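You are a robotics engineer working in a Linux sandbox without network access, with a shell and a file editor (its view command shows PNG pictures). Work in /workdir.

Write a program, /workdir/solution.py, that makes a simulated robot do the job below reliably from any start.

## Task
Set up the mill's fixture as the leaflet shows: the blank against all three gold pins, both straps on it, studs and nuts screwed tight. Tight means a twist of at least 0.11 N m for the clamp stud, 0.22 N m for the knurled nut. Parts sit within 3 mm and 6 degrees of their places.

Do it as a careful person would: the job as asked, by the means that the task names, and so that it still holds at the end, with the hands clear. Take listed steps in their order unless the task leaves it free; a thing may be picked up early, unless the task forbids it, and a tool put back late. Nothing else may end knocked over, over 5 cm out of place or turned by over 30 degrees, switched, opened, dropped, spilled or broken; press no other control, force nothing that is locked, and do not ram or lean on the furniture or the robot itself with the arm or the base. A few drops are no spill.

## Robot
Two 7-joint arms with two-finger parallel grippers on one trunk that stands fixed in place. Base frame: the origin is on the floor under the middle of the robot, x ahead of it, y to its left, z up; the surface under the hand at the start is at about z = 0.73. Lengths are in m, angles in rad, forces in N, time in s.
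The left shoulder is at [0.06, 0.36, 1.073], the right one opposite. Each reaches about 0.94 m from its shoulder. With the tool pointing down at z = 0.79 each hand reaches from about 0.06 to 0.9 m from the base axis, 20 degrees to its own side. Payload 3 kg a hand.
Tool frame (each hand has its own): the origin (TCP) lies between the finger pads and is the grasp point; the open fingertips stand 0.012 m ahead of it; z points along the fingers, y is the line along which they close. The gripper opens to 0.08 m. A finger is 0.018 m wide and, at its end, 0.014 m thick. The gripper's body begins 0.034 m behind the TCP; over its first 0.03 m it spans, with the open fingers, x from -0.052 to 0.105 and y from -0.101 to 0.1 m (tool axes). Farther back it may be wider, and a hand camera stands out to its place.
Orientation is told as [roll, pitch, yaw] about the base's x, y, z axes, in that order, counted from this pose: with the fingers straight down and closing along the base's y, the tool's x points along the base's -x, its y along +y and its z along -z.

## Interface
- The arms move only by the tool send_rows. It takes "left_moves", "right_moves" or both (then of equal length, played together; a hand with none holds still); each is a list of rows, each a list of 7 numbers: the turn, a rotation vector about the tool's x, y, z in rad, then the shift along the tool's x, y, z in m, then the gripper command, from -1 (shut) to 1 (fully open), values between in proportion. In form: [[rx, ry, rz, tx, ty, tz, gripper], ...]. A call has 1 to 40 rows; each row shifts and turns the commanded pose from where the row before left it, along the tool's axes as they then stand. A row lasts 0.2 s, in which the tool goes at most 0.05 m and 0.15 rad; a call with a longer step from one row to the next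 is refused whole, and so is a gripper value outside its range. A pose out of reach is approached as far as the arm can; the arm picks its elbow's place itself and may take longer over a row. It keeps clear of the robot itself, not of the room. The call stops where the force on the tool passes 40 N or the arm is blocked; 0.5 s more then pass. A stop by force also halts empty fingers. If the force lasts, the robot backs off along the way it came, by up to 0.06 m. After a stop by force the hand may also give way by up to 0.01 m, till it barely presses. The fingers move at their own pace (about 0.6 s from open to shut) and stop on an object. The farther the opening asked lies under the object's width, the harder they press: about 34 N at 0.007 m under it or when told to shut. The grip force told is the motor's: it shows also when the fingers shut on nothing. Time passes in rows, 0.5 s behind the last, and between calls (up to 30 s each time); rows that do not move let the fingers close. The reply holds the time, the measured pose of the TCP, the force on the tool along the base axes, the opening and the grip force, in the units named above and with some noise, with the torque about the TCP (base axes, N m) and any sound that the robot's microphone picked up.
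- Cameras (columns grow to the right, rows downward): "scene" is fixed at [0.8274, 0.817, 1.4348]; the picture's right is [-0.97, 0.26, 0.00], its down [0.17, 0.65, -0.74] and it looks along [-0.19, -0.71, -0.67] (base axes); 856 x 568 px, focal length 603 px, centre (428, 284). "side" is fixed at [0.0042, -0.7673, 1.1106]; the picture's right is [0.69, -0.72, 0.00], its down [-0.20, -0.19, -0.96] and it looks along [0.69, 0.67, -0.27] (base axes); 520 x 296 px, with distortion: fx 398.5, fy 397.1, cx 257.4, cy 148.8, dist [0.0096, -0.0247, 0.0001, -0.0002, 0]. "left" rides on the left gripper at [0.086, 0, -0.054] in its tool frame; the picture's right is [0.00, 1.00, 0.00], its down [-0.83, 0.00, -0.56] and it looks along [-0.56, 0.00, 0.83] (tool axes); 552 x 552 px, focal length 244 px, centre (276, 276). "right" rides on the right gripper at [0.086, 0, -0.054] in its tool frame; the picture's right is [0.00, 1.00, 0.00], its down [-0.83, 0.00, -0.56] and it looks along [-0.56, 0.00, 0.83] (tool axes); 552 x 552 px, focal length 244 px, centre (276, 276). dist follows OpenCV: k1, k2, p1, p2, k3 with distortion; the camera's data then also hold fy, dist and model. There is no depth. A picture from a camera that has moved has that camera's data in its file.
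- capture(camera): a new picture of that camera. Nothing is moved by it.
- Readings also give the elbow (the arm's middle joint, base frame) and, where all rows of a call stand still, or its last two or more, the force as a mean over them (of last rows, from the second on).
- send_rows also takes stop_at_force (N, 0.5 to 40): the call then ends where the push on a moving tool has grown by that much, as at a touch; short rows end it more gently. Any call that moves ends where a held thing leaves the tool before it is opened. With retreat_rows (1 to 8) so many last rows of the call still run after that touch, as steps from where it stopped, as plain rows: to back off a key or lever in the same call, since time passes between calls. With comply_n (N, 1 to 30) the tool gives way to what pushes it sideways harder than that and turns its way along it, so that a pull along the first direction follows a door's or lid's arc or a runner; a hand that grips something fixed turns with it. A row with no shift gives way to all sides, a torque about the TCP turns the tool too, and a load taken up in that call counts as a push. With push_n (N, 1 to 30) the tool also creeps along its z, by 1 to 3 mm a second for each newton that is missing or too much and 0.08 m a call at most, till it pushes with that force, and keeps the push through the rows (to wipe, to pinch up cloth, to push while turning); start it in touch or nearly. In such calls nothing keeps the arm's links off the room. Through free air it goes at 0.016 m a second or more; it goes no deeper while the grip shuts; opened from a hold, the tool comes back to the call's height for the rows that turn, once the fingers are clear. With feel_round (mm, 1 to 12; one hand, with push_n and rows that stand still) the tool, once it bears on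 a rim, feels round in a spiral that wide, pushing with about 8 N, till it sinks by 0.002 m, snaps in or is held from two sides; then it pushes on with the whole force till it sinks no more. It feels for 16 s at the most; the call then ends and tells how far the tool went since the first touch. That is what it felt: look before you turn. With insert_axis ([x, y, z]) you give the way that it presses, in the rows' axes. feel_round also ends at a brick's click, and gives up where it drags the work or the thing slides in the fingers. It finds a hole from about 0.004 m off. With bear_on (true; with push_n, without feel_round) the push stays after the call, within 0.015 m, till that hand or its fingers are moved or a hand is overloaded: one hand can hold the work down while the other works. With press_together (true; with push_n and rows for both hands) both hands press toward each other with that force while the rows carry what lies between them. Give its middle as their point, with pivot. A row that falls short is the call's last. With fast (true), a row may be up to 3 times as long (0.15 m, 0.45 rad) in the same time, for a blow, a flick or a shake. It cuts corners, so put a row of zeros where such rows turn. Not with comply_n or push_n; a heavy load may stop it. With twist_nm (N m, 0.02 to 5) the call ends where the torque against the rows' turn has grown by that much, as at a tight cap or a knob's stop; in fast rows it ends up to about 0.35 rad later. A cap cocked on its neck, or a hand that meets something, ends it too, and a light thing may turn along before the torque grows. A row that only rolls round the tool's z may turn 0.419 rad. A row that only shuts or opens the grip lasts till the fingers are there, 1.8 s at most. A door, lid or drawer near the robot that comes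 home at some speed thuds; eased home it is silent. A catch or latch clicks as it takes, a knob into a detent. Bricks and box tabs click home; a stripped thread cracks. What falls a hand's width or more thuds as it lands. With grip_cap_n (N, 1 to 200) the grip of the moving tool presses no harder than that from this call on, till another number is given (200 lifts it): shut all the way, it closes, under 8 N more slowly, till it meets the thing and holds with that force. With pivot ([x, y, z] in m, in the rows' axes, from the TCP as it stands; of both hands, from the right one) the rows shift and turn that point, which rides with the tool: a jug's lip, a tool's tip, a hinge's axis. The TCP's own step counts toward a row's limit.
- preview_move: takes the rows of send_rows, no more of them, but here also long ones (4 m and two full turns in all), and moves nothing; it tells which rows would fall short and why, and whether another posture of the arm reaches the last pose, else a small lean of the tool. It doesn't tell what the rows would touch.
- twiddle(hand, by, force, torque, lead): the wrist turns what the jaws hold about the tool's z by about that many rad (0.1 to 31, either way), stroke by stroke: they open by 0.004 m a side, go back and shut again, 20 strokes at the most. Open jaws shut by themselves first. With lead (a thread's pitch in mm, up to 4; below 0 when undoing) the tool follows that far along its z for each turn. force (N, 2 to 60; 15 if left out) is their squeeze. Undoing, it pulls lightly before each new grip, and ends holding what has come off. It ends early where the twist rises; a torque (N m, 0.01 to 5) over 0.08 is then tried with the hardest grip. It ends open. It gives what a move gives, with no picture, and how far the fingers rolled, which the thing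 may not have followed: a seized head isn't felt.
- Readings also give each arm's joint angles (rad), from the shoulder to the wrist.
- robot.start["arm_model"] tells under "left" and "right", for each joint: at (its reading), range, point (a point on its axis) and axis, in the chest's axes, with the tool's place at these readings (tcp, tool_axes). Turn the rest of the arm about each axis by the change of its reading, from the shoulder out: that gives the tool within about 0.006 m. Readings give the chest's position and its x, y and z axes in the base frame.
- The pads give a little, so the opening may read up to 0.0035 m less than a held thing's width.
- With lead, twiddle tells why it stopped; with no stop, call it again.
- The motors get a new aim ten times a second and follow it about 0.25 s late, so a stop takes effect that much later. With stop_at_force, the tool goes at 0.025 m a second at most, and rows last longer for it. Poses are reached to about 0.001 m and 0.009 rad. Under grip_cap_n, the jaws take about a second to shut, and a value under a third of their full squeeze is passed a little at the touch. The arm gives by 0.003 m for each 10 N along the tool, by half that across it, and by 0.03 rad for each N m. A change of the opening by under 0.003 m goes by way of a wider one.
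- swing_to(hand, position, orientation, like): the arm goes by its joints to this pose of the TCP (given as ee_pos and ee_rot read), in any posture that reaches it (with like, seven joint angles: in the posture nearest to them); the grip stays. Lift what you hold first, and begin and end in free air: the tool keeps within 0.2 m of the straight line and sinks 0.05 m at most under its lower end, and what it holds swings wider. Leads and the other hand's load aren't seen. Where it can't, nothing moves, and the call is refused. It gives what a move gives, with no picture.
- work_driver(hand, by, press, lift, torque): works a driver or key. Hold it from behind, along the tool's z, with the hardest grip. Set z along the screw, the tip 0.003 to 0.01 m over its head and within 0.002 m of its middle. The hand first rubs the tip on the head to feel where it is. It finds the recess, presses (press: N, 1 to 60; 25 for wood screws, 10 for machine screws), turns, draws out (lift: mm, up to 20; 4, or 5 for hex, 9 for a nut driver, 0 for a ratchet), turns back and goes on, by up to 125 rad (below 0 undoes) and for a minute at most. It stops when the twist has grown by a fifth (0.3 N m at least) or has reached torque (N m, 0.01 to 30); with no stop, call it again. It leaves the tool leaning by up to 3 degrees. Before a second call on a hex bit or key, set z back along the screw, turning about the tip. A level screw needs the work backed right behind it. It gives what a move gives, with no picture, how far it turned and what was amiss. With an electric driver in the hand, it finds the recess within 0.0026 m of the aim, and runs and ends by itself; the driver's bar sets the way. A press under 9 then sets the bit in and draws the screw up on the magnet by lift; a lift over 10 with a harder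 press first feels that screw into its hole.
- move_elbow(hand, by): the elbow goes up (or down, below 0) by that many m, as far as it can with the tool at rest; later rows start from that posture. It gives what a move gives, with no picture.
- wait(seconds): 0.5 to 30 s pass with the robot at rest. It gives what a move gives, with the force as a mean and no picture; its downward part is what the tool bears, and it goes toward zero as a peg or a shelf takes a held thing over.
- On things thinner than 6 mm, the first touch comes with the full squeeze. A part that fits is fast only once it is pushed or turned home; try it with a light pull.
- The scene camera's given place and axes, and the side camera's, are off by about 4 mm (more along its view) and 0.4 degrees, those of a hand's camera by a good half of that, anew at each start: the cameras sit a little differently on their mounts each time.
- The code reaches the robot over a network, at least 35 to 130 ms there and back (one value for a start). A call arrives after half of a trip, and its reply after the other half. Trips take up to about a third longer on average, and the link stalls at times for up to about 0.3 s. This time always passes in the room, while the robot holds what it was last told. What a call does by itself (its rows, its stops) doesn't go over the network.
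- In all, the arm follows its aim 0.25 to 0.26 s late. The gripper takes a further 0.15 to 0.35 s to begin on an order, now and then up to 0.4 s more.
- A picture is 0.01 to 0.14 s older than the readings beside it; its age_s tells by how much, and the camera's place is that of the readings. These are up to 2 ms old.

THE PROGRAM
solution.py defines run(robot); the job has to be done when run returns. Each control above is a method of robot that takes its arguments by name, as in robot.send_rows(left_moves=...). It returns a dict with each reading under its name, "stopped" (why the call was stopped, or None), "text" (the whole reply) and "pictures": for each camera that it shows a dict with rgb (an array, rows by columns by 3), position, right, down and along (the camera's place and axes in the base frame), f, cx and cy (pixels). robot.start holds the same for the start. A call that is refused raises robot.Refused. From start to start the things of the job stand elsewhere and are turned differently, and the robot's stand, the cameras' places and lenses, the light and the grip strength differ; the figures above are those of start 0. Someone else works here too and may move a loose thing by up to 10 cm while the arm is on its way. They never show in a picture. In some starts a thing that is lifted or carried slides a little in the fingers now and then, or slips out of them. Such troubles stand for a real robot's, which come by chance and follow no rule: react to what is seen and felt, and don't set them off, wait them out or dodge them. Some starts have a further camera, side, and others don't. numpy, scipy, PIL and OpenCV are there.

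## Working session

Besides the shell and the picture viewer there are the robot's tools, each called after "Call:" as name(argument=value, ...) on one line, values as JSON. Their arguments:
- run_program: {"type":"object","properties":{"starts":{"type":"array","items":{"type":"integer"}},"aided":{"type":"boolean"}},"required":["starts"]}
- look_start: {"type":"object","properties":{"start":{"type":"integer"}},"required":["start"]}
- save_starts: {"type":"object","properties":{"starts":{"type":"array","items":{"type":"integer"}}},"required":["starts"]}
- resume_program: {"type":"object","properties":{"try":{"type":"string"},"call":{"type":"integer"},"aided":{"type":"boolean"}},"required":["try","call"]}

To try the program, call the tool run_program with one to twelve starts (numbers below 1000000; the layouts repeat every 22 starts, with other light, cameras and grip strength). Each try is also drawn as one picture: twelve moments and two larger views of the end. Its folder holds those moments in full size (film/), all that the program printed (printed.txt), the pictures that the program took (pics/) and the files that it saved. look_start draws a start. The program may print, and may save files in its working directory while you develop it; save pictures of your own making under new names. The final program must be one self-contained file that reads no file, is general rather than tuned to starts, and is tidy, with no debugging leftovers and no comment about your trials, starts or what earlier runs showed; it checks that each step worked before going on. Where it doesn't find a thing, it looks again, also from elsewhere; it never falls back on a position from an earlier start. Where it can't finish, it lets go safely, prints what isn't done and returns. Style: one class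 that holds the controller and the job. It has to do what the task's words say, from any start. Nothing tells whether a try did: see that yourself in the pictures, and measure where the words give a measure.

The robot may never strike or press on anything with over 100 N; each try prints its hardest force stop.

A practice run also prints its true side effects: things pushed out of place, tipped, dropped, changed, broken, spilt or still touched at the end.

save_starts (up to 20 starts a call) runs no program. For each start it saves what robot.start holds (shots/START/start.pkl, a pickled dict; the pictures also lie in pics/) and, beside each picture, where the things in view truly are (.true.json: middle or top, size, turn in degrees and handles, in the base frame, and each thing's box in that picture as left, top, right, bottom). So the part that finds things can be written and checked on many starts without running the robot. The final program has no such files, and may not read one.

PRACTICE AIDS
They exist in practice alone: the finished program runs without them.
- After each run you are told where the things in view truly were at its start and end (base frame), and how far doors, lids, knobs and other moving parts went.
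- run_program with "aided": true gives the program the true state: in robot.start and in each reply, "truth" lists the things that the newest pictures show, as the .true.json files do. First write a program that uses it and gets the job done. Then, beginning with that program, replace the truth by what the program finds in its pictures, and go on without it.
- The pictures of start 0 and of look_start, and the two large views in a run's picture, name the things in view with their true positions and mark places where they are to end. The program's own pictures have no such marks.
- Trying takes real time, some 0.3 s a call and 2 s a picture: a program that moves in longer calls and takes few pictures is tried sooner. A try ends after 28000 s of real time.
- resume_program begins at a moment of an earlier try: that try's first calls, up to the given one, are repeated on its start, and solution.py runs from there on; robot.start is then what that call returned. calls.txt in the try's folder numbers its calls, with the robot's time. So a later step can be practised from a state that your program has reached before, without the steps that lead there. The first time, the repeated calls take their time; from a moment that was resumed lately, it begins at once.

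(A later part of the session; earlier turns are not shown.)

```bash
cd /workdir; cat src/a_head.py src/a2_kinds.py src/b_hand.py
```

```text
"""Sets up the milling fixture as its leaflet shows.

The hand cameras are calibrated on the fixture's holes, and the parts are found by fitting their
outlines to several pictures. Each part is then carried to its place, by way of a free spot on the
table where one grip cannot do it, and every step is checked by touch and by sight.
Lengths are in metres; the tables of shapes are in millimetres.
"""
import contextlib
import functools
import itertools
from types import SimpleNamespace as Record

import cv2
import numpy as np
from scipy.spatial.transform import Rotation
import sys; sys.path.insert(0, "/workdir/dev"); from dbg import *  #D

MM = 0.001
QUARTER = np.pi / 2
UP = np.array([0.0, 0.0, 1.0])
DOWN_POSE = np.diag([-1.0, 1.0, -1.0])
HANDS = ("left", "right")
SIDE = {"left": 1, "right": -1}
WOOD, GREY, BLACK, GOLD, BLUE, RED = 1, 2, 4, 8, 16, 32


def turn(x=0.0, y=0.0, z=0.0):
    """The matrix of a rotation vector."""
    return cv2.Rodrigues(np.array([x, y, z], float))[0]


def rotvec(matrix):
    return Rotation.from_matrix(matrix).as_rotvec()


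def frame(place=(0.0, 0.0, 0.0), axes=np.eye(3)):
    pose = np.eye(4)
    pose[:3, :3], pose[:3, 3] = axes, place
    return pose


def carry(pose, points):
    """Points of a frame, told in its parent's axes."""
    return points @ pose[:3, :3].T + pose[:3, 3]


def shifted(pose, shift):
    return frame(pose[:3, 3] + shift, pose[:3, :3])


def swung(pose, point, rotation):
    """A pose turned by a rotation vector about a point."""
    return frame(point, turn(*rotation)) @ shifted(pose, -point)


def line(start, goal, step):
    """Poses that lead straight from one to another in steps that a row can make."""
    shift, rotation = (goal - start)[:3, 3], rotvec(goal[:3, :3] @ start[:3, :3].T)
    count = int(max(np.linalg.norm(shift) / step, np.linalg.norm(rotation) / 0.13)) + 1
    return [frame(start[:3, 3] + share * shift, turn(*share * rotation) @ start[:3, :3])
            for share in np.arange(1, count + 1) / count]


def unit(vectors):
    return vectors / (np.linalg.norm(vectors, axis=-1, keepdims=True) + 1e-12)


def circle(radius, z, x=0.0, y=0.0, corners=24):
    angle = np.linspace(0, 2 * np.pi, corners, endpoint=False)
    return np.c_[x + radius * np.cos(angle), y + radius * np.sin(angle), np.full(corners, z)] * MM


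def oblong(x0, x1, y0, y1, z):
    return np.array([[x0, y0, z], [x1, y0, z], [x1, y1, z], [x0, y1, z]]) * MM


def along_edges(corners):
    """Points all along the edges of a polygon."""
    return np.linspace(corners, np.roll(corners, 1, axis=0), 24).reshape(-1, 3)


def shadow(points):
    """Points along the edge of the shadow that a thing casts straight down on z = 0."""
    return along_edges(points[cv2.convexHull(points[:, :2].astype(np.float32), returnPoints=False)[:, 0]]) * [1, 1, 0]


def piece(colour, *layers):
    """A convex body through level outlines, from the lowest to the highest."""
    return Record(colour=colour, points=np.vstack(layers), foot=layers[0], top=layers[-1])


def rod(colour, radius, z0, z1, x=0.0, y=0.0):
    return piece(colour, circle(radius, z0, x, y), circle(radius, z1, x, y))


def bevelled(colour, radius, z0, z1, bevel=0.7):
    return piece(colour, circle(radius - bevel, z0), circle(radius, z0 + bevel),
                 circle(radius, z1 - bevel), circle(radius - bevel, z1))


def spigot(colour, radius, length, x=0.0):
    return piece(colour, circle(0.62 * radius, 0, x), circle(radius, 2.7, x), circle(radius, length, x))


def box(colour, x0, x1, y0, y1, z0, z1):
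    return piece(colour, oblong(x0, x1, y0, y1, z0), oblong(x0, x1, y0, y1, z1))


def globe(colour, radius, z):
    return piece(colour, *(circle(radius * np.cos(a), z + radius * np.sin(a))
                           for a in np.linspace(-1.5, 1.5, 11)))


# The fixture's frame: x ahead, y to the left, the origin on the plate under the blank's middle.
PINS = [(33.6, 30), (33.6, -30), (16.3, 68.5)]
BUTTONS = [(0, -47.8), (14, 47.8), (-14, 47.8)]
STUDS = [(0, 93), (0, -93)]
POSTS = [(0, 127), (0, -127)]
BALL = (-52, 75)
BLOCK = (-52, -72)
PLATE_MARKS = ([(*p, 9.5) for p in PINS] + [(*p, 6.4) for p in BUTTONS + POSTS + [BALL]]
               + [(*p, 5.3) for p in STUDS] + [(-52, -60, 4.4), (-52, -84, 4.4)]
               + [(x, y, 5.0) for x in (60, -58) for y in (18, -18)])
PLATE_HEIGHT, UNDERCUT, TABLE_GUESS = 0.060, 0.032, 0.73
CAMERA_MOUNT = frame((0.086, 0, -0.0545), np.array([[0, -0.826, -0.563], [1, 0, 0], [0, -0.563, 0.826]]))
FIXTURE = [box(GREY, -96, 96, -96, 96, -60, -39), box(GREY, -108, -96, -26, -10, -60, -42),
           box(GREY, -75, 75, -150, 150, -24, 0)]
PLATE = Record(pieces=[], holes=[circle(r, 0, x, y) for x, y, r in PLATE_MARKS], middle=np.zeros(3))

UPRIGHT, INVERTED, LYING = turn(), turn(x=np.pi), turn(y=np.pi / 2)
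SIDEWAYS = [turn(x=np.pi / 2), turn(x=-np.pi / 2)]
PEG_RESTS = [UPRIGHT, LYING, INVERTED]
SLOTS = [np.vstack([circle(6, z, 7)[np.r_[18:24, 0:7]], circle(6, z, -7)[6:19]]) for z in (0, 14)]


def face(width, z0, z1, half=0, stations=(0, -5, 5), pose=np.eye(4), least=6, risk=0.0):
    """Where the fingers can close along y on a part: the patch they meet, and the least of it that holds."""
    return Record(width=width, z0=z0, z1=z1, half=half, stations=stations, pose=pose, least=least, risk=risk)


def ends(length, radius):
    """The face for a grip from end to end, by which a lying round part can be moved."""
    return face(length, -radius, radius, stations=[0], pose=frame(length / 2 * MM * UP, SIDEWAYS[0]), risk=1.5)


def kind(colour, pieces, rests, count, faces=(), folds=0, holes=()):
    """A sort of part, with its origin under its middle.

    rests: the ways it can lie; folds: its symmetry about z (0 for a round part).
    """
    points = np.vstack([body.points for body in pieces])
    return Record(colour=colour, pieces=pieces, rests=rests, count=count, faces=faces, folds=folds,
                  holes=holes, points=points, middle=(points.max(0) + points.min(0)) / 2)


KINDS = {
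    "wide tray": kind(GREY, [box(GREY, -82, 82, -102, 102, 0, 20)], [UPRIGHT], 1, folds=2),
    "narrow tray": kind(GREY, [box(GREY, -34.5, 34.5, -122.5, 122.5, 0, 12),
                               *(rod(0, radius, z, z + 7, 1.5, y) for y in (93.5, 47.5)
                                 for radius, z in ((8, 12), (4, 19)))], [UPRIGHT], 1, folds=2),
    "blank": kind(GREY, [box(GREY, -60, 60, -25, 25, 0, 28)], [UPRIGHT, SIDEWAYS[0], LYING], 1,
                  [face(50, 0, 28, 60, (0, -9, 9, -22, 22, -38, 38), least=8),
                   face(28, -25, 25, 60, (0, -30, 30), frame(14 * MM * UP, SIDEWAYS[0]), least=8)], folds=2),
    "strap": kind(BLACK, [piece(BLACK, oblong(-50, 50, -15, 15, 0), oblong(-50, 50, -15, 15, 6.5),
                                oblong(-28, 50, -15, 15, 14))], [UPRIGHT, INVERTED, *SIDEWAYS, LYING], 2,
                  [face(30, 0, 14, 48, (0, -16, 16, -32, 32)),
                   face(14, -15, 15, 48, (-20, 22), frame(7 * MM * UP, SIDEWAYS[0]), risk=0.5)],
                  folds=1, holes=SLOTS),
    "block": kind(RED, [spigot(0, 4, 10, -12), spigot(0, 4, 10, 12), box(RED, -21, 21, -11, 11, 10, 28),
                        box(GREY, -9, 9, -9, 9, 28, 32)],
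                  [UPRIGHT, SIDEWAYS[0], LYING, INVERTED, turn(y=1)], 1,
                  [face(22, 10, 28, 21, (0, -12, 12)), face(42, 10, 28, 11, pose=frame(axes=turn(z=QUARTER)))],
                  folds=2),
    "nut": kind(GOLD, [bevelled(GOLD, 11, 0, 7), bevelled(GOLD, 17.1, 7, 21)],
                [*PEG_RESTS, turn(y=0.55), turn(y=0.85), turn(y=1.15)], 2,
                [face(34, 7, 21, stations=[0]), ends(21, 11)], holes=[circle(5.8, 0), circle(5.8, 21)]),
    "post": kind(BLUE, [spigot(BLUE, 5.5, 12), bevelled(BLUE, 9.8, 12, 54)], PEG_RESTS, 2,
                 [face(20, 12, 54), ends(54, 3.5)]),
    "pin": kind(GOLD, [spigot(GOLD, 5.5, 12), bevelled(GOLD, 7.8, 12, 44, 1)], PEG_RESTS, 3,
                [face(16, 12, 43), ends(44, 3.5)]),
    "button": kind(BLACK, [spigot(BLACK, 5.5, 12), bevelled(BLACK, 8.8, 12, 26)], PEG_RESTS, 3,
                   [face(18, 12, 26), ends(26, 3.5)]),
    "stud": kind(GREY, [spigot(0, 5, 10), rod(GREY, 10, 10, 45),
                        piece(GREY, circle(5, 45), circle(5, 82.5), circle(3.5, 84))], [UPRIGHT, LYING], 2,
                 [face(10, 55, 82, stations=[0]), face(20, 10, 45, stations=[0], risk=0.3)]),
    "ball": kind(GREY, [spigot(0, 5.5, 12), bevelled(GREY, 9, 12, 24.6), rod(0, 3.2, 24.6, 35), globe(GREY, 7.9, 42)],
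                 [UPRIGHT, LYING], 1,
                 [face(18, 12, 24), face(16, 38, 46, stations=[0], least=8, risk=1.0), ends(50, 3.5)]),
    "washer": kind(GREY, [bevelled(GREY, 13, 0, 5, 0.5)], [UPRIGHT], 2, [face(26, 0, 5, stations=[0], least=3)],
                   holes=[circle(6, 5)]),
}
PEGS = ("button", "pin", "post", "ball", "block")
SHIFTABLE = ("blank", "strap")
SPIGOTS = {"stud": 10, "button": 12, "pin": 12, "post": 12, "ball": 12, "block": 10}

# The grip that slips at the seat, the knurl's width and the height to grip it at, and the torques to try.
SCREWS = {"stud": Record(clutch=16, width=20, knurl=50.5 * MM, torques=(0.2, 0.2, 0.17, 0.15)),
          "nut": Record(clutch=10, width=34, knurl=18 * MM, torques=(0.34, 0.34, 0.3, 0.27))}
LEAD, STROKE = 1.5 * MM, 5.7
PIN_PLAY = (0.55 * MM, 0.8 * MM)

# The leaflet's steps: the part, its place on the fixture, its yaw, and how deep it goes in or on.
STEPS = ([("stud", (*p, -10), 0, 10) for p in STUDS] + [("button", (*p, -12), 0, 12) for p in BUTTONS]
         + [("pin", (*p, -12), 0, 12) for p in PINS] + [("post", (*p, -12), 0, 12) for p in POSTS]
         + [("block", (*BLOCK, -10), QUARTER, 10), ("ball", (*BALL, -12), 0, 12),
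            ("blank", (1.2, 1.1, 14), QUARTER, 18)]
         + [("strap", (*p, 42), QUARTER * np.sign(p[1]), 32) for p in STUDS]
         + [("washer", (*p, 56), 0, 18) for p in STUDS] + [("nut", (*p, 61), 0, 13) for p in STUDS])

# What is looked over before the blank, before each nut and at the end.
REVIEWS = {"blank": ("stud", *PEGS), "nut": SHIFTABLE, None: SHIFTABLE}

CELL = 2.5 * MM
AREA = (0.32, 1.04, -0.70, 0.74)
GRID, BORDER = (288, 576), 40
LIKELY, CLEAR, SURE = 0.28, 0.45, 0.55

# Clearances round the hand, as (beside, above, the cost of falling short of them).
MARGINS = [(1.25 * MM, 0.2 * MM, np.inf), (2.5 * MM, 1.5 * MM, 1.0), (5 * MM, 3 * MM, 0.3), (10 * MM, 5 * MM, 0.1)]
TILTS = np.radians([side * angle for angle in (0, 10, 20, 30, 38, 45, 52, 60, 75, 90, 105, 117, 128, 142, 180)
                    for side in (1, -1)])
SPINS = 36
MID_ROLL, ROLL_SPAN = -0.785, 2.6
TAKING_GAP, LEAVING_GAP, TIGHT_GAP = 4, 2.5, 2
LIMITS = {"stud": dict(tilt=0), "nut": dict(tilt=0), "washer": dict(drop=7 * MM, push=8),
          "blank": dict(offset=0, shift=np.array([-3.5, -3.5, 0]) * MM), **{name: dict(push=14) for name in PEGS}}
DETOUR = 1.2

# Further ways to set a part down for a new grip: its rest, and a pose from which it may fall into that.
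TURNOVERS = {**{name: [(LYING, turn(y=2.1))] for name in PEGS},
             "block": [(LYING, turn(y=1.83)), (SIDEWAYS[0], turn(x=2.0)), (INVERTED, None)],
             "nut": [(LYING, turn(y=1.83)), (UPRIGHT, UPRIGHT)],
             "strap": [(LYING, None), (INVERTED, None), (SIDEWAYS[1], None)],
             "stud": [(LYING, None)], "blank": [(LYING, None)], "washer": []}
HOVER = 0.055
SWEEPS = (0, 0.9, -0.9)
PARKED = [-0.4, -0.55, 0, 2.65, 0, 1.0, -0.4]

# The underside of the wrist and the forearm: bowls, each so far back from the wrist and so far to its left.
BOWL = np.vstack([circle(60 * np.sin(a), -60 * np.cos(a), corners=corners)
                  for a, corners in ((0.17, 4), (0.45, 9), (0.75, 14), (1.1, 18), (1.5, 20))])
BOWLS = [(0, 0), (0, 0.085), (0.09, 0), (0.09, 0.07), (0.18, 0.02)]


def hand_boxes(width):
    """The gripper as boxes (x0, x1, y0, y1, z0, z1 in the tool's frame) at an opening in mm."""
    finger = [(-9, 9, 0, 14, -9, 12), (-10, 10, 7, 20, -18, -9), (-11, 11, 10, 26, -34, -18)]
    boxes = [(x0, x1, *sorted((side * (width / 2 + y0), side * (width / 2 + y1))), z0, z1)
             for x0, x1, y0, y1, z0, z1 in finger for side in (1, -1)]
    return boxes + [(-19, 19, -102, 102, -48, -34), (-25, 25, -104, 104, -66, -48),
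                    (-32, 32, -104, 104, -100, -66), (-53, -30, -17, 17, -89, -46),
                    (72, 95, -16, 16, -88, -48), (95, 109, -16, 16, -88, -56), (30, 75, -6, 6, -92, -68),
                    (-60, 60, -60, 60, -150, -108), (-48, 48, -48, 48, -215, -150)]


def project(view, points):
    """Pixel positions (column, row) of points, and their depths."""
    local = (points - view.place) @ view.axes
    depth = np.maximum(local[..., 2], 0.01)
    return local[..., :2] * (view.f / depth)[..., None] + view.centre, depth


def on_level(view, pixels, z):
    """Where the rays through pixels meet the level z."""
    rays = np.c_[(pixels - view.centre) / view.f, np.ones(len(pixels))] @ view.axes.T
    return view.place + rays * ((z - view.place[2]) / np.minimum(rays[:, 2], -0.05))[:, None]


def sample(image, pixels, smooth=False, outside=0):
    """An image's values at pixel positions, given as rows x columns x 2."""
    return cv2.remap(image, pixels.astype(np.float32), None,
                     cv2.INTER_LINEAR if smooth else cv2.INTER_NEAREST,
                     borderMode=cv2.BORDER_CONSTANT, borderValue=outside)


def paint(image, pixels, value):
    """Fills the convex hull of pixel positions."""
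    hull = cv2.convexHull(np.round(np.clip(pixels, -4000, 4000) * 8).astype(np.int32))
    cv2.fillConvexPoly(image, hull, value, shift=3)


def disc(radius):
    return cv2.getStructuringElement(cv2.MORPH_ELLIPSE, (2 * round(radius) + 1,) * 2)


def slopes(view, points, normals):
    """How many pixels each point moves along its normal in the picture for a metre in the room."""
    pixels, depth = project(view, points)
    along = ((pixels - view.centre) * normals).sum(1) / view.f
    return (np.c_[normals, -along] * (view.f / depth)[:, None]) @ view.axes.T


def robust_step(jacobian, gaps, weights, stiffness, pull, scale):
    """A Gauss-Newton step that discounts outliers; stiffness and pull tell what is known before."""
    step = np.zeros(jacobian.shape[1])
    for width in (4 * scale, 2 * scale, scale, scale):
        w = weights / (1 + ((gaps - jacobian @ step) / width) ** 2)
        step = np.linalg.solve(jacobian.T @ (jacobian * w[:, None]) + stiffness,
                               jacobian.T @ (w * gaps) + stiffness @ pull)
    return step


def find_edges(view, points, normals, reach, colours=None):
    """How far along its normal each outline point's edge lies in the picture, and how sure that is."""
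    steps = np.arange(-reach - 2, reach + 2.01, 0.5)
    lines = project(view, points)[0][:, None] + normals[:, None] * steps[:, None]
    values = sample(view.rgb, lines, True).astype(np.float32)
    change = np.linalg.norm(values[:, 2:] - values[:, :-2], axis=2)
    change /= np.sqrt(values[:, 1:-1].mean(2) + 10)
    middle = change[:, 3:-3]
    merit = np.sqrt(middle) * (middle >= change[:, 2:-4]) * (middle >= change[:, 4:-2])
    merit *= np.exp(-0.5 * (steps[4:-4] / reach) ** 2)
    if colours is not None:
        own = ((sample(view.labels, lines) & colours[:, None]) > 0).astype(np.float32)
        merit *= 1 + (own[:, :-8] + own[:, 1:-7] - own[:, 7:-1] - own[:, 8:]).clip(-0.5, 2)
    rows, best = np.arange(len(points)), merit.argmax(1)
    before, peak, after = (change[rows, best + k] for k in (2, 3, 4))
    offset = 0.25 * (after - before) / np.maximum(2 * peak - before - after, 1e-3)
    return steps[best + 4] + offset.clip(-0.5, 0.5), (merit[rows, best] > 0) * peak ** 2 / (peak ** 2 + 1)


def edge_field(rgb):
    """At each pixel the direction of the edge, as a doubled angle, weighted by how clear it is."""
    image = np.sqrt(cv2.GaussianBlur(rgb.astype(np.float32), (0, 0), 0.7) + 10)
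    dx, dy = cv2.Sobel(image, -1, 1, 0), cv2.Sobel(image, -1, 0, 1)
    xx, yy, xy = (np.einsum("ijk,ijk->ij", a, b) for a, b in ((dx, dx), (dy, dy), (dx, dy)))
    field = np.dstack([xx - yy, 2 * xy]) / (xx + yy + 5)[..., None]
    return np.round(cv2.GaussianBlur(field, (0, 0), 0.7) * 127).astype(np.int8)


def trace(view, loop, spacing):
    """Evenly spaced points on a convex loop, their pixels, and their outward normals in the picture."""
    loop = np.vstack([loop, loop[:1]])
    pixels = project(view, loop)[0]
    sides = pixels[1:] - pixels[:-1]
    lengths = np.hypot(*sides.T) + 1e-6
    ends = np.cumsum(lengths)
    count = int(min(max(ends[-1] / spacing, 8), 90))
    at = (np.arange(count) + 0.5) * (ends[-1] / count)
    side = np.searchsorted(ends, at)
    back = ((ends[side] - at) / lengths[side])[:, None]
    normals = sides[:, ::-1] / lengths[:, None] * [1, -1]
    normals *= np.sign((normals * pixels[1:] * lengths[:, None]).sum())
    return Record(points=loop[side + 1] + (loop[side] - loop[side + 1]) * back,
                  pixels=pixels[side + 1] - sides[side] * back, normals=normals[side],
                  fence=normals, limits=(normals * pixels[1:]).sum(1))


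def outline(view, shape, pose, spacing=3):
    """The edges that a part shows to a camera: points, normals, colours within and weights."""
    eye = (view.place - pose[:3, 3]) @ pose[:3, :3]
    hulls = []
    for body in shape.pieces:
        points = carry(pose, body.points)
        order = cv2.convexHull(project(view, points)[0].astype(np.float32), returnPoints=False)
        hulls.append(trace(view, points[order[:, 0]], spacing))
    loops = [(trace(view, carry(pose, hole), spacing), None, 0, 0.8) for hole in shape.holes
             if (eye[2] > hole[0, 2]) == (hole[0, 2] >= shape.middle[2])]
    for body, hull in zip(shape.pieces, hulls):
        loops.append((hull, body, body.colour, 1.0 if body.colour else 0.5))
        above = eye[2] > body.top[0, 2]
        if len(body.points) < 100 and (above or eye[2] < body.foot[0, 2]):
            loops.append((trace(view, carry(pose, body.top if above else body.foot), spacing), body, 0, 0.4))
    rows = []
    for loop, body, colour, weight in loops:
        row = np.empty((len(loop.points), 7))
        row[:, :3], row[:, 3:5], row[:, 5], row[:, 6] = loop.points, loop.normals, colour, weight
        for other, around in zip(shape.pieces, hulls):
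            if body is not None and other is not body:
                within = (loop.pixels @ around.fence.T - around.limits).max(1) < 0.7
                in_front = (eye[2] > other.foot[0, 2] if other.foot[0, 2] > body.foot[0, 2]
                            else eye[2] < other.top[0, 2])
                row[within, 6] *= 0 if in_front else 0.5
        rows.append(row[row[:, 6] > 0])
    rows = np.vstack(rows)
    return rows[:, :3], rows[:, 3:5], rows[:, 5].astype(np.uint8), rows[:, 6]


def colour_spots(shape, axes):
    """Points on the upper side of a part turned by axes, which show its colour from all around."""
    spots = []
    for body in shape.pieces:
        if body.colour == shape.colour:
            points = body.points @ axes.T
            middle = (points.max(0) + points.min(0)) / 2
            upper = points[points[:, 2] > middle[2] + 0.4 * (points[:, 2].max() - middle[2])]
            upper = middle + (upper[::-(-len(upper) // 7)] - middle) * [0.7, 0.7, 0.9]
            spots += [upper, middle + (upper - middle) * [0.75, 0.75, 1]]
    return np.vstack(spots)


def settled(shape, pose):
    """The pose with a small lean taken out, or None if the part leans clearly."""
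    axes = pose[:3, :3]
    if shape.folds:
        nearest = axes[:, np.abs(axes[2]).argmax()]
        lean, limit = np.cross(nearest * np.sign(nearest[2]), UP), 0.055
    elif abs(axes[2, 2]) > 0.7:
        lean, limit = np.cross(axes[:, 2] * np.sign(axes[2, 2]), UP), 0.13
    else:
        lean, limit = np.cross(axes[:, 2], unit(axes[:, 2] * [1, 1, 0])), 0.13
    if np.linalg.norm(lean) > limit:
        return None
    axes = turn(*lean) @ axes
    return frame(carry(pose, shape.middle) - axes @ shape.middle, axes)
```

```bash
cd /workdir; cat src/e_plan.py src/h_job.py
```

```text
    def posture(self, hand, tools):
        """How the arm stands, elbow up, at each tool pose; the risk is infinite where it cannot."""
        x, z = tools[:, :3, 0], tools[:, :3, 2]
        flange = tools[:, :3, 3] - 0.207 * z - self.shoulder[hand]
        forearm = unit(flange) - 0.4 * UP
        for _ in range(4):
            outward = unit(forearm - z * (forearm * z).sum(1, keepdims=True))
            wrist = flange - 0.088 * outward
            span = np.linalg.norm(wrist, axis=1, keepdims=True)
            dip = 0.212 + np.arccos(np.minimum((span ** 2 + 0.0476) / (0.7856 * span), 1))
            across = unit(np.cross(UP, wrist))
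            forearm = (wrist * np.cos(dip) + np.cross(across, wrist) * np.sin(dip)) / span
        span, bend = span[:, 0], np.minimum((np.cross(forearm, z) * across).sum(1), (outward * forearm).sum(1))
        roll = SIDE[hand] * np.arctan2((np.cross(outward, x) * z).sum(1), -(outward * x).sum(1))
        roll = (roll - MID_ROLL + np.pi) % (2 * np.pi) - np.pi
        risk = 40 * np.maximum(span - 0.695, 0) + np.maximum(0.5 - bend, 0) + 0.2 * (roll / ROLL_SPAN) ** 6
        risk[(span > 0.713) | (span < 0.25) | (bend < 0.2) | (np.abs(roll) > ROLL_SPAN)
             | (SIDE[hand] * tools[:, 1, 3] < -0.27)] = np.inf
        return Record(risk=risk, wrist=wrist + self.shoulder[hand], forearm=forearm, aside=np.cross(outward, z),
                      roll=roll + MID_ROLL, bend=bend)

    def height_maps(self, without=None, below=np.inf, extra=()):
        """The height of everything but one part on a fine grid, a layer for each of the MARGINS."""
        heights = cv2.resize(np.maximum(self.clutter, np.float32(self.table)), None, fx=2, fy=2)
        bodies = [carry(pose, body.points) for pose, body in [*self.bodies(without), *extra]]
        for points in sorted(bodies, key=lambda points: points[:, 2].max()):
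            if points[:, 2].min() < below:
                paint(heights, 2 * self.cells(points, AREA), points[:, 2].max())
        return cv2.merge([cv2.dilate(heights, disc(2 * beside / CELL)) + above for beside, above, _ in MARGINS])

    def intrusion(self, maps, poses, points):
        """How deep points that ride on each pose reach into each layer of the height maps.

        A second map, stacked after the first, holds for the points that are low enough to go under the plate.
        """
        to_grid = np.array([[0, 2, 0, -2 * AREA[2]], [2, 0, 0, -2 * AREA[0]], [0, 0, CELL, 0]]) / CELL
        rows, points = (to_grid @ poses).astype(np.float32), np.c_[points, np.ones(len(points))].astype(np.float32)
        depths = np.empty((len(poses), len(MARGINS)))
        for first in range(0, len(poses), 200):
            column, row, z = rows[first:first + 200].transpose(1, 0, 2) @ points.T
            if len(maps) > 2 * GRID[0]:
                row[z < self.table + UNDERCUT] += 2 * GRID[0]
            layers = cv2.split(cv2.remap(maps, column, row, cv2.INTER_NEAREST, borderMode=cv2.BORDER_REPLICATE))
            depths[first:first + 200] = np.transpose([(layer - z).max(1) for layer in layers])
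        return depths

    def arm_intrusion(self, maps, hand, tools):
        """How deep the undersides of the wrist and the forearm reach into the widest layer, at each tool pose."""
        arm, poses = self.posture(hand, tools), np.tile(np.eye(4), (len(BOWLS), len(tools), 1, 1))
        poses[..., :3, 3] = [arm.wrist - back * arm.forearm + left * arm.aside for back, left in BOWLS]
        return self.intrusion(maps, poses.reshape(-1, 4, 4), BOWL)[:, -1].reshape(len(BOWLS), -1, 1).max(0)

    def rate(self, station, grasps, maps):
        """For each hand and grasp: the least risk of holding a part at a station, and in which of its poses."""
        tools = station.poses @ np.array([grasp.pose for grasp in grasps])[:, None]
        tools[..., 2, 3] += station.drop
        usable = np.array([grasp.tilt <= station.tilt and grasp.offset <= station.offset for grasp in grasps])[:, None]
        usable = usable & (tools[..., 2, 2] < -0.45) & (np.abs(tools[..., 2, 1]) < 0.45)
        risks, tools = np.full((2, *usable.shape), np.inf), tools[usable]
        widths = np.array([grasp.width + 2 * station.gap for grasp in grasps])[np.nonzero(usable)[0]]
        reach = np.array([self.posture(hand, tools).risk for hand in HANDS])
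        depths = np.full((2, len(tools), len(MARGINS)), np.inf)
        shifts = np.linspace(0, station.shift, int(np.ceil(np.linalg.norm(station.shift) / 0.015)) + 1)
        for width in set(widths):
            able = (widths == width) & (reach.min(0) < np.inf)
            depths[:, able] = np.max([self.intrusion(maps, frame(shift) @ tools[able], hand_points(width))
                                      for shift in shifts], axis=0)
        for index, hand in enumerate(HANDS):
            able = (reach[index] < np.inf) & (depths[index, :, 0] <= 0)
            if able.any():
                depths[index, able] = np.maximum(depths[index, able], self.arm_intrusion(maps, hand, tools[able]))
        misses = sum(np.abs((tools - missed) * [1, 1, 1, 20]).max((1, 2)) < 0.4 for missed in station.misses)
        reach += np.where(misses < 3, 2 * misses, np.inf)
        risks[:, usable] = (reach + 0.5 * (1 + tools[:, 2, 2]) + 3 * np.abs(tools[:, 2, 1]) + station.risk
                            + np.where(depths > 0, [margin[2] for margin in MARGINS], 0).sum(2))
        return risks.min(2), risks.argmin(2)

    def way_out(self, part, maps):
        """The shortest level shift that frees a part from what overhangs it."""
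        points = carry(part.pose, part.shape.points)
        rim = shadow(points)
        if self.intrusion(maps, frame(UP * (points[:, 2].max() + 4 * MM))[None], rim)[0, 0] < 0:
            return np.zeros(3)
        shifts = np.vstack([circle(length, 0) for length in range(3, 100, 3)])
        poses = np.array([frame(shift + UP * (points[:, 2].min() + 5 * MM)) for shift in shifts])
        free = self.intrusion(maps, poses, rim)[:, 1] < 0
        return shifts[free.argmax()] * free.any()

    def free_spots(self, part):
        """Places on the table, within reach of both hands if possible, each with its risk."""
        bare = np.zeros(GRID, np.uint8)
        for pose, body in self.bodies(part):
            paint(bare, self.cells(carry(pose, body.points), AREA), 1)
        bare = self.bench & (1 - bare) & (self.clutter == 0)
        room = np.minimum(cv2.distanceTransform(bare, cv2.DIST_L2, 5) * CELL, 0.08)
        places = np.dstack([*np.indices(GRID) * CELL, np.zeros(GRID)]) + [AREA[0], AREA[2], self.table]
        reach = np.max([np.linalg.norm((places - shoulder)[..., :2], axis=2) for shoulder in self.shoulder.values()], 0)
        way = np.linalg.norm(places - middle_of(part), axis=2)
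        risk = np.where(room > 0.025, 8 * (0.08 - room) + 3 * np.maximum(reach - 0.72, 0) + 0.3 * way, np.inf)
        spots = []
        while len(spots) < 6 and risk.min() < np.inf:
            cell = np.unravel_index(risk.argmin(), GRID)
            spots.append((places[cell], risk[cell]))
            risk[np.linalg.norm(places - places[cell], axis=2) < 0.08] = np.inf
        return spots

    def stopovers(self, part, ways, maps):
        """Stations at which a part can be set down to be gripped anew: on the table, or in a free hole."""
        shape, stations, spots = part.shape, [], self.free_spots(part)
        for rest, falling in ways:
            on_axis = rest is UPRIGHT and not shape.folds
            spins, ground = SPINS if on_axis else shape.folds or 2, shadow(carry(resting(shape, rest), shape.points))
            for place, risk in [] if on_axis and part.name == "stud" else spots:
                turns = spun(frame(place), 1 if on_axis else 12)
                for pose in turns[self.intrusion(maps, turns, ground + 0.01 * UP)[:, 3] < 0]:
                    stations.append(station(spun(pose @ resting(shape, rest), spins), risk=risk))
                    if falling is not None:
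                        stations.append(let_fall(stations[-1], poses=spun(pose @ resting(shape, falling), spins)))
            for hole in [*POSTS, BALL] if on_axis and part.name in SPIGOTS else []:
                mouth, depth = self.fixture @ frame(np.r_[hole, 0] * MM), SPIGOTS[part.name] * MM
                if self.intrusion(maps, mouth[None], circle(5, 5))[0, 0] < 0:
                    poses = spun(shifted(mouth, -depth * UP), SPINS)
                    stations.append(station(poses, depth=depth, push=14, risk=0.8, gap=LEAVING_GAP))
                    stations.append(let_fall(stations[-1]))
        return stations

    def open_places(self, part, maps):
        """Stations on the bare table at which a part stands or lies."""
        ways = [(rest, None) for rest in part.shape.rests[:2]]
        return [place for place in self.stopovers(part, ways, maps) if not place.depth]

    def source(self, part, maps, gap):
        return station(spun(part.pose, part.shape.folds or SPINS), gap=gap, misses=part.misses,
                       shift=np.zeros(3) if part.goal else self.way_out(part, maps))

    def goal(self, name, place, yaw, depth):
        pose = self.fixture @ frame(np.multiply(place, MM), turn(z=yaw))
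        return station(spun(pose, KINDS[name].folds or SPINS), final=True, depth=depth * MM, gap=LEAVING_GAP,
                       **LIMITS.get(name, {}))

    def gets_cut_off(self, part):
        """Whether a part can be gripped now, but no longer when those before it stand on the fixture."""
        def within_reach(maps):
            return self.rate(self.source(part, maps, TIGHT_GAP), grasps_of(part.name), maps)[0].min() < np.inf

        earlier = itertools.takewhile(lambda step: step[0] != part.name, STEPS)
        fitted = [(self.goal(*step).poses[0], body) for step in earlier for body in KINDS[step[0]].pieces]
        return not within_reach(self.height_maps(part, extra=fitted)) and within_reach(self.height_maps(part))

    def plan(self, part, goals):
        """The first move of the surest way that takes a part to one of the goals, or None."""
        goals = goals + [let_fall(goal) for goal in goals if part.name in PEGS]
        return self.plan_with(part, goals, TAKING_GAP) or self.plan_with(part, goals, TIGHT_GAP)

    def plan_with(self, part, goals, gap):
        """Plans with more and more grips and stopovers, till the way is good enough."""
        maps, move, stations = self.height_maps(part), None, []
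        source = self.source(part, maps, gap)
        for limit, ways, good in ((0.45, None, 0.9), (np.inf, None, 2.2), (np.inf, [(UPRIGHT, None)], 5.5),
                                  (np.inf, TURNOVERS[part.name], np.inf)):
            grasps = [grasp for grasp in grasps_of(part.name) if grasp.risk < limit]
            added = [source, *goals] if ways is None else self.stopovers(part, ways, maps)
            stations = added if ways is None else stations + added
            for place in added:
                place.risks, place.turns = self.rate(place, grasps, maps)
            leaving = np.array([place.risks for place in stations])
            taking = np.array([(place.settled or place).risks for place in stations]) + [g.risk for g in grasps]
            onward = np.full(len(stations), np.inf)
            onward[1:1 + len(goals)] = 0
            for _ in range(5):
                onward[0] = np.inf
                ahead = leaving + onward[:, None, None]
                totals = taking + ahead.min(0)
                onward = np.minimum(onward, totals.min((1, 2)) + DETOUR)
            if totals[0].min() < np.inf:
                hand, grasp = np.unravel_index(totals[0].argmin(), totals[0].shape)
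                goal = stations[ahead[:, hand, grasp].argmin()]
                move = Record(part=part, hand=HANDS[hand], grasp=grasps[grasp], opening=grasps[grasp].width + 2 * gap,
                              source=source.poses[source.turns[hand, grasp]], shift=source.shift, goal=goal,
                              target=goal.poses[goal.turns[hand, grasp]], risk=totals[0].min(), entry=np.zeros(3))
                if move.risk < good:
                    break
        return move

    def plan_drag(self, part, pinches, under):
        """A move that drags a part to where it can be gripped, or at least has more room; else None.

        With under, the fingertips may reach under the plate: they then slide in along the way of the drag.
        """
        maps, points = self.height_maps(part), carry(part.pose, part.shape.points)
        floor = (np.abs(maps[..., 0] - points[:, 2].min()) < 5 * MM) & cv2.resize(self.bench, None, fx=2, fy=2)
        room = cv2.distanceTransform(floor, cv2.DIST_L2, 5).clip(0, 40) * CELL / 2
        whole = np.vstack([self.height_maps(below=z) for z in (np.inf, self.table + UNDERCUT)[:1 + under]])

        def risks_of(grasps, heights, offset=0, **traits):
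            poses = spun(shifted(part.pose, offset), 1 if grasps is pinches else part.shape.folds or SPINS)
            return self.rate(station(poses, **traits), grasps, heights)[0] + [grasp.risk for grasp in grasps]

        risks = risks_of(pinches, whole, misses=part.misses).min(0)
        pinches, moves = [pinches[index] for index in np.argsort(risks)[:200] if risks[index] < np.inf], []
        for shift in np.vstack([circle(length, 0, corners=16) for length in (20, 45, 80)]) if pinches else []:
            path = sample(room, 2 * self.cells(shadow(points) + np.linspace(0, shift, 16)[:, None], AREA))
            blocked = (path == 0).sum(1)
            if blocked[-1] or blocked.max() > blocked[0] * (1 + under):
                continue
            risks = risks_of(pinches, whole if under else maps, shift=shift, misses=part.misses)
            risks[risks_of(pinches, maps, shift) == np.inf] = np.inf
            if risks.min() < np.inf:
                hand, pinch = np.unravel_index(risks.argmin(), risks.shape)
                reach = min(np.linalg.norm(points[0] + shift - shoulder) for shoulder in self.shoulder.values())
                onward = min(risks_of(grasps_of(part.name), maps, shift).min(), 8)
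                moves.append(Record(part=part, hand=HANDS[hand], grasp=pinches[pinch], source=part.pose, shift=shift,
                                    opening=pinches[pinch].width + 2 * TAKING_GAP, entry=shift * under,
                                    risk=risks.min() + onward - 60 * path[-1].min() + 20 * max(reach - 0.72, 0)))
        return min(moves, key=lambda move: move.risk, default=None)

    # The job

    def loose(self):
        return [part for part in self.parts if part.shape.faces and part.goal is None]

    def carry_out(self, move):
        """Takes a part to the move's goal, and finds it again if that goes wrong."""
        hand, part = move.hand, move.part
        log("MOVE", part.name, hand, "final" if move.goal.final else "relay", "risk", move.risk, "grasp", move.grasp.risk, move.grasp.width, move.grasp.pose[:3, 3] * 1000, "tilts", np.degrees(np.arccos([-(pose @ move.grasp.pose)[2, 2] for pose in (move.source, move.target)])), "from", move.source[:3, 3] * 1000, "to", move.target[:3, 3] * 1000, "shift", move.shift * 1000)  #D
        if not self.take(move):
            print(f"A {part.name} could not be taken; looking again.")
            part.misses.append(move.source @ move.grasp.pose)
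            self.find(part, middle_of(part))
            return
        part.inspected, part.score = False, 1
        arrived = self.leave(move)
        if not arrived and any(self.holds(hand) and self.set_down(move) for _ in range(3)):
            print(f"A {part.name} was set down for a new grip.")
            self.find(part, middle_of(part))
            return
        if not arrived:
            log("LOST", part.name)  #D
            print(f"A {part.name} was lost from the fingers.")
            part.pose = self.tool(hand) @ part.held
            self.let_go(hand, move.opening)
        over_its_place = part.name not in PEGS and np.linalg.norm((part.pose - move.target)[:2, 3]) < 0.03
        if move.goal.final and (arrived or over_its_place):
            part.goal = move.goal
            self.confirm(part, [self.look(hand)] if arrived and part.name != "blank" else None)
        elif not arrived:
            self.find(part, middle_of(part) * [1, 1, 0] + (self.table + 0.03) * UP)

    def fetch_remote_parts(self):
        """While the plate is still bare, brings into the open what could not be reached over it later."""
        for part, _ in itertools.product(self.loose(), range(3)):
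            if part.pose is None or not self.gets_cut_off(part):
                continue
            if move := self.plan(part, self.open_places(part, self.height_maps(part))):
                self.carry_out(move)

    def due(self):
        """The sort of part that the leaflet asks for next, or None."""
        loose = {part.name for part in self.loose()}
        return next((name for name, *_ in STEPS if name in loose), None)

    def advance(self, name):
        """Makes one move with a loose part of this sort, the hardest to handle first."""
        loose = [part for part in self.loose() if part.name == name]
        for part in loose:
            if part.pose is None:
                self.find(part, None)
            elif not part.inspected and (part.score < CLEAR or part.pose[2, 2] < 0.999):
                self.find(part, middle_of(part))
        goals = [self.goal(*step) for step in STEPS if step[0] == name]
        free = [goal for goal in goals
                if not any(part.goal and np.array_equal(part.goal.poses, goal.poses) for part in self.parts)]
        moves = [move for part in loose if (move := self.plan(part, free))]
        if moves:
            self.carry_out(max(moves, key=lambda move: move.risk))
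        elif not loose[0].inspected:
            self.find(loose[0], middle_of(loose[0]))
        else:
            self.drag_clear(loose[0])

    def assemble(self):
        """Follows the leaflet step by step, and goes back to a step that turns out not to have held."""
        tries = {name: 8 + 6 * shape.count for name, shape in KINDS.items()}
        while True:
            checkpoint(self)  #D
            if self.due() in REVIEWS:
                self.review(REVIEWS[self.due()])
            name = self.due()
            if name is None:
                return
            if tries[name] == 0:
                raise RuntimeError(f"a {name} does not go into its place")
            tries[name] -= 1
            self.advance(name)

    def work(self):
        try:
            resumed(self)  #D
            self.get_bearings()
            for p in self.parts: log(p.name, *describe(p), p.score)  #D
            self.fetch_remote_parts()
            self.assemble()
            print("The fixture is set up.")
            log("DONE")  #D
        except (RuntimeError, ValueError, cv2.error, self.robot.Refused) as trouble:
            log("TROUBLE", trouble)  #D
            loose = ", ".join(part.name for part in self.loose()) or "nothing"
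            print(f"Not finished: {trouble}. Still loose: {loose}.")
        with contextlib.suppress(self.robot.Refused):
            if self.carrying:
                self.set_down(self.carrying)
            if self.active:
                self.park(self.active)


def run(robot):
    cv2.setNumThreads(1)
    job = FixtureJob(robot)
    attach(job)  #D
    job.work()
```

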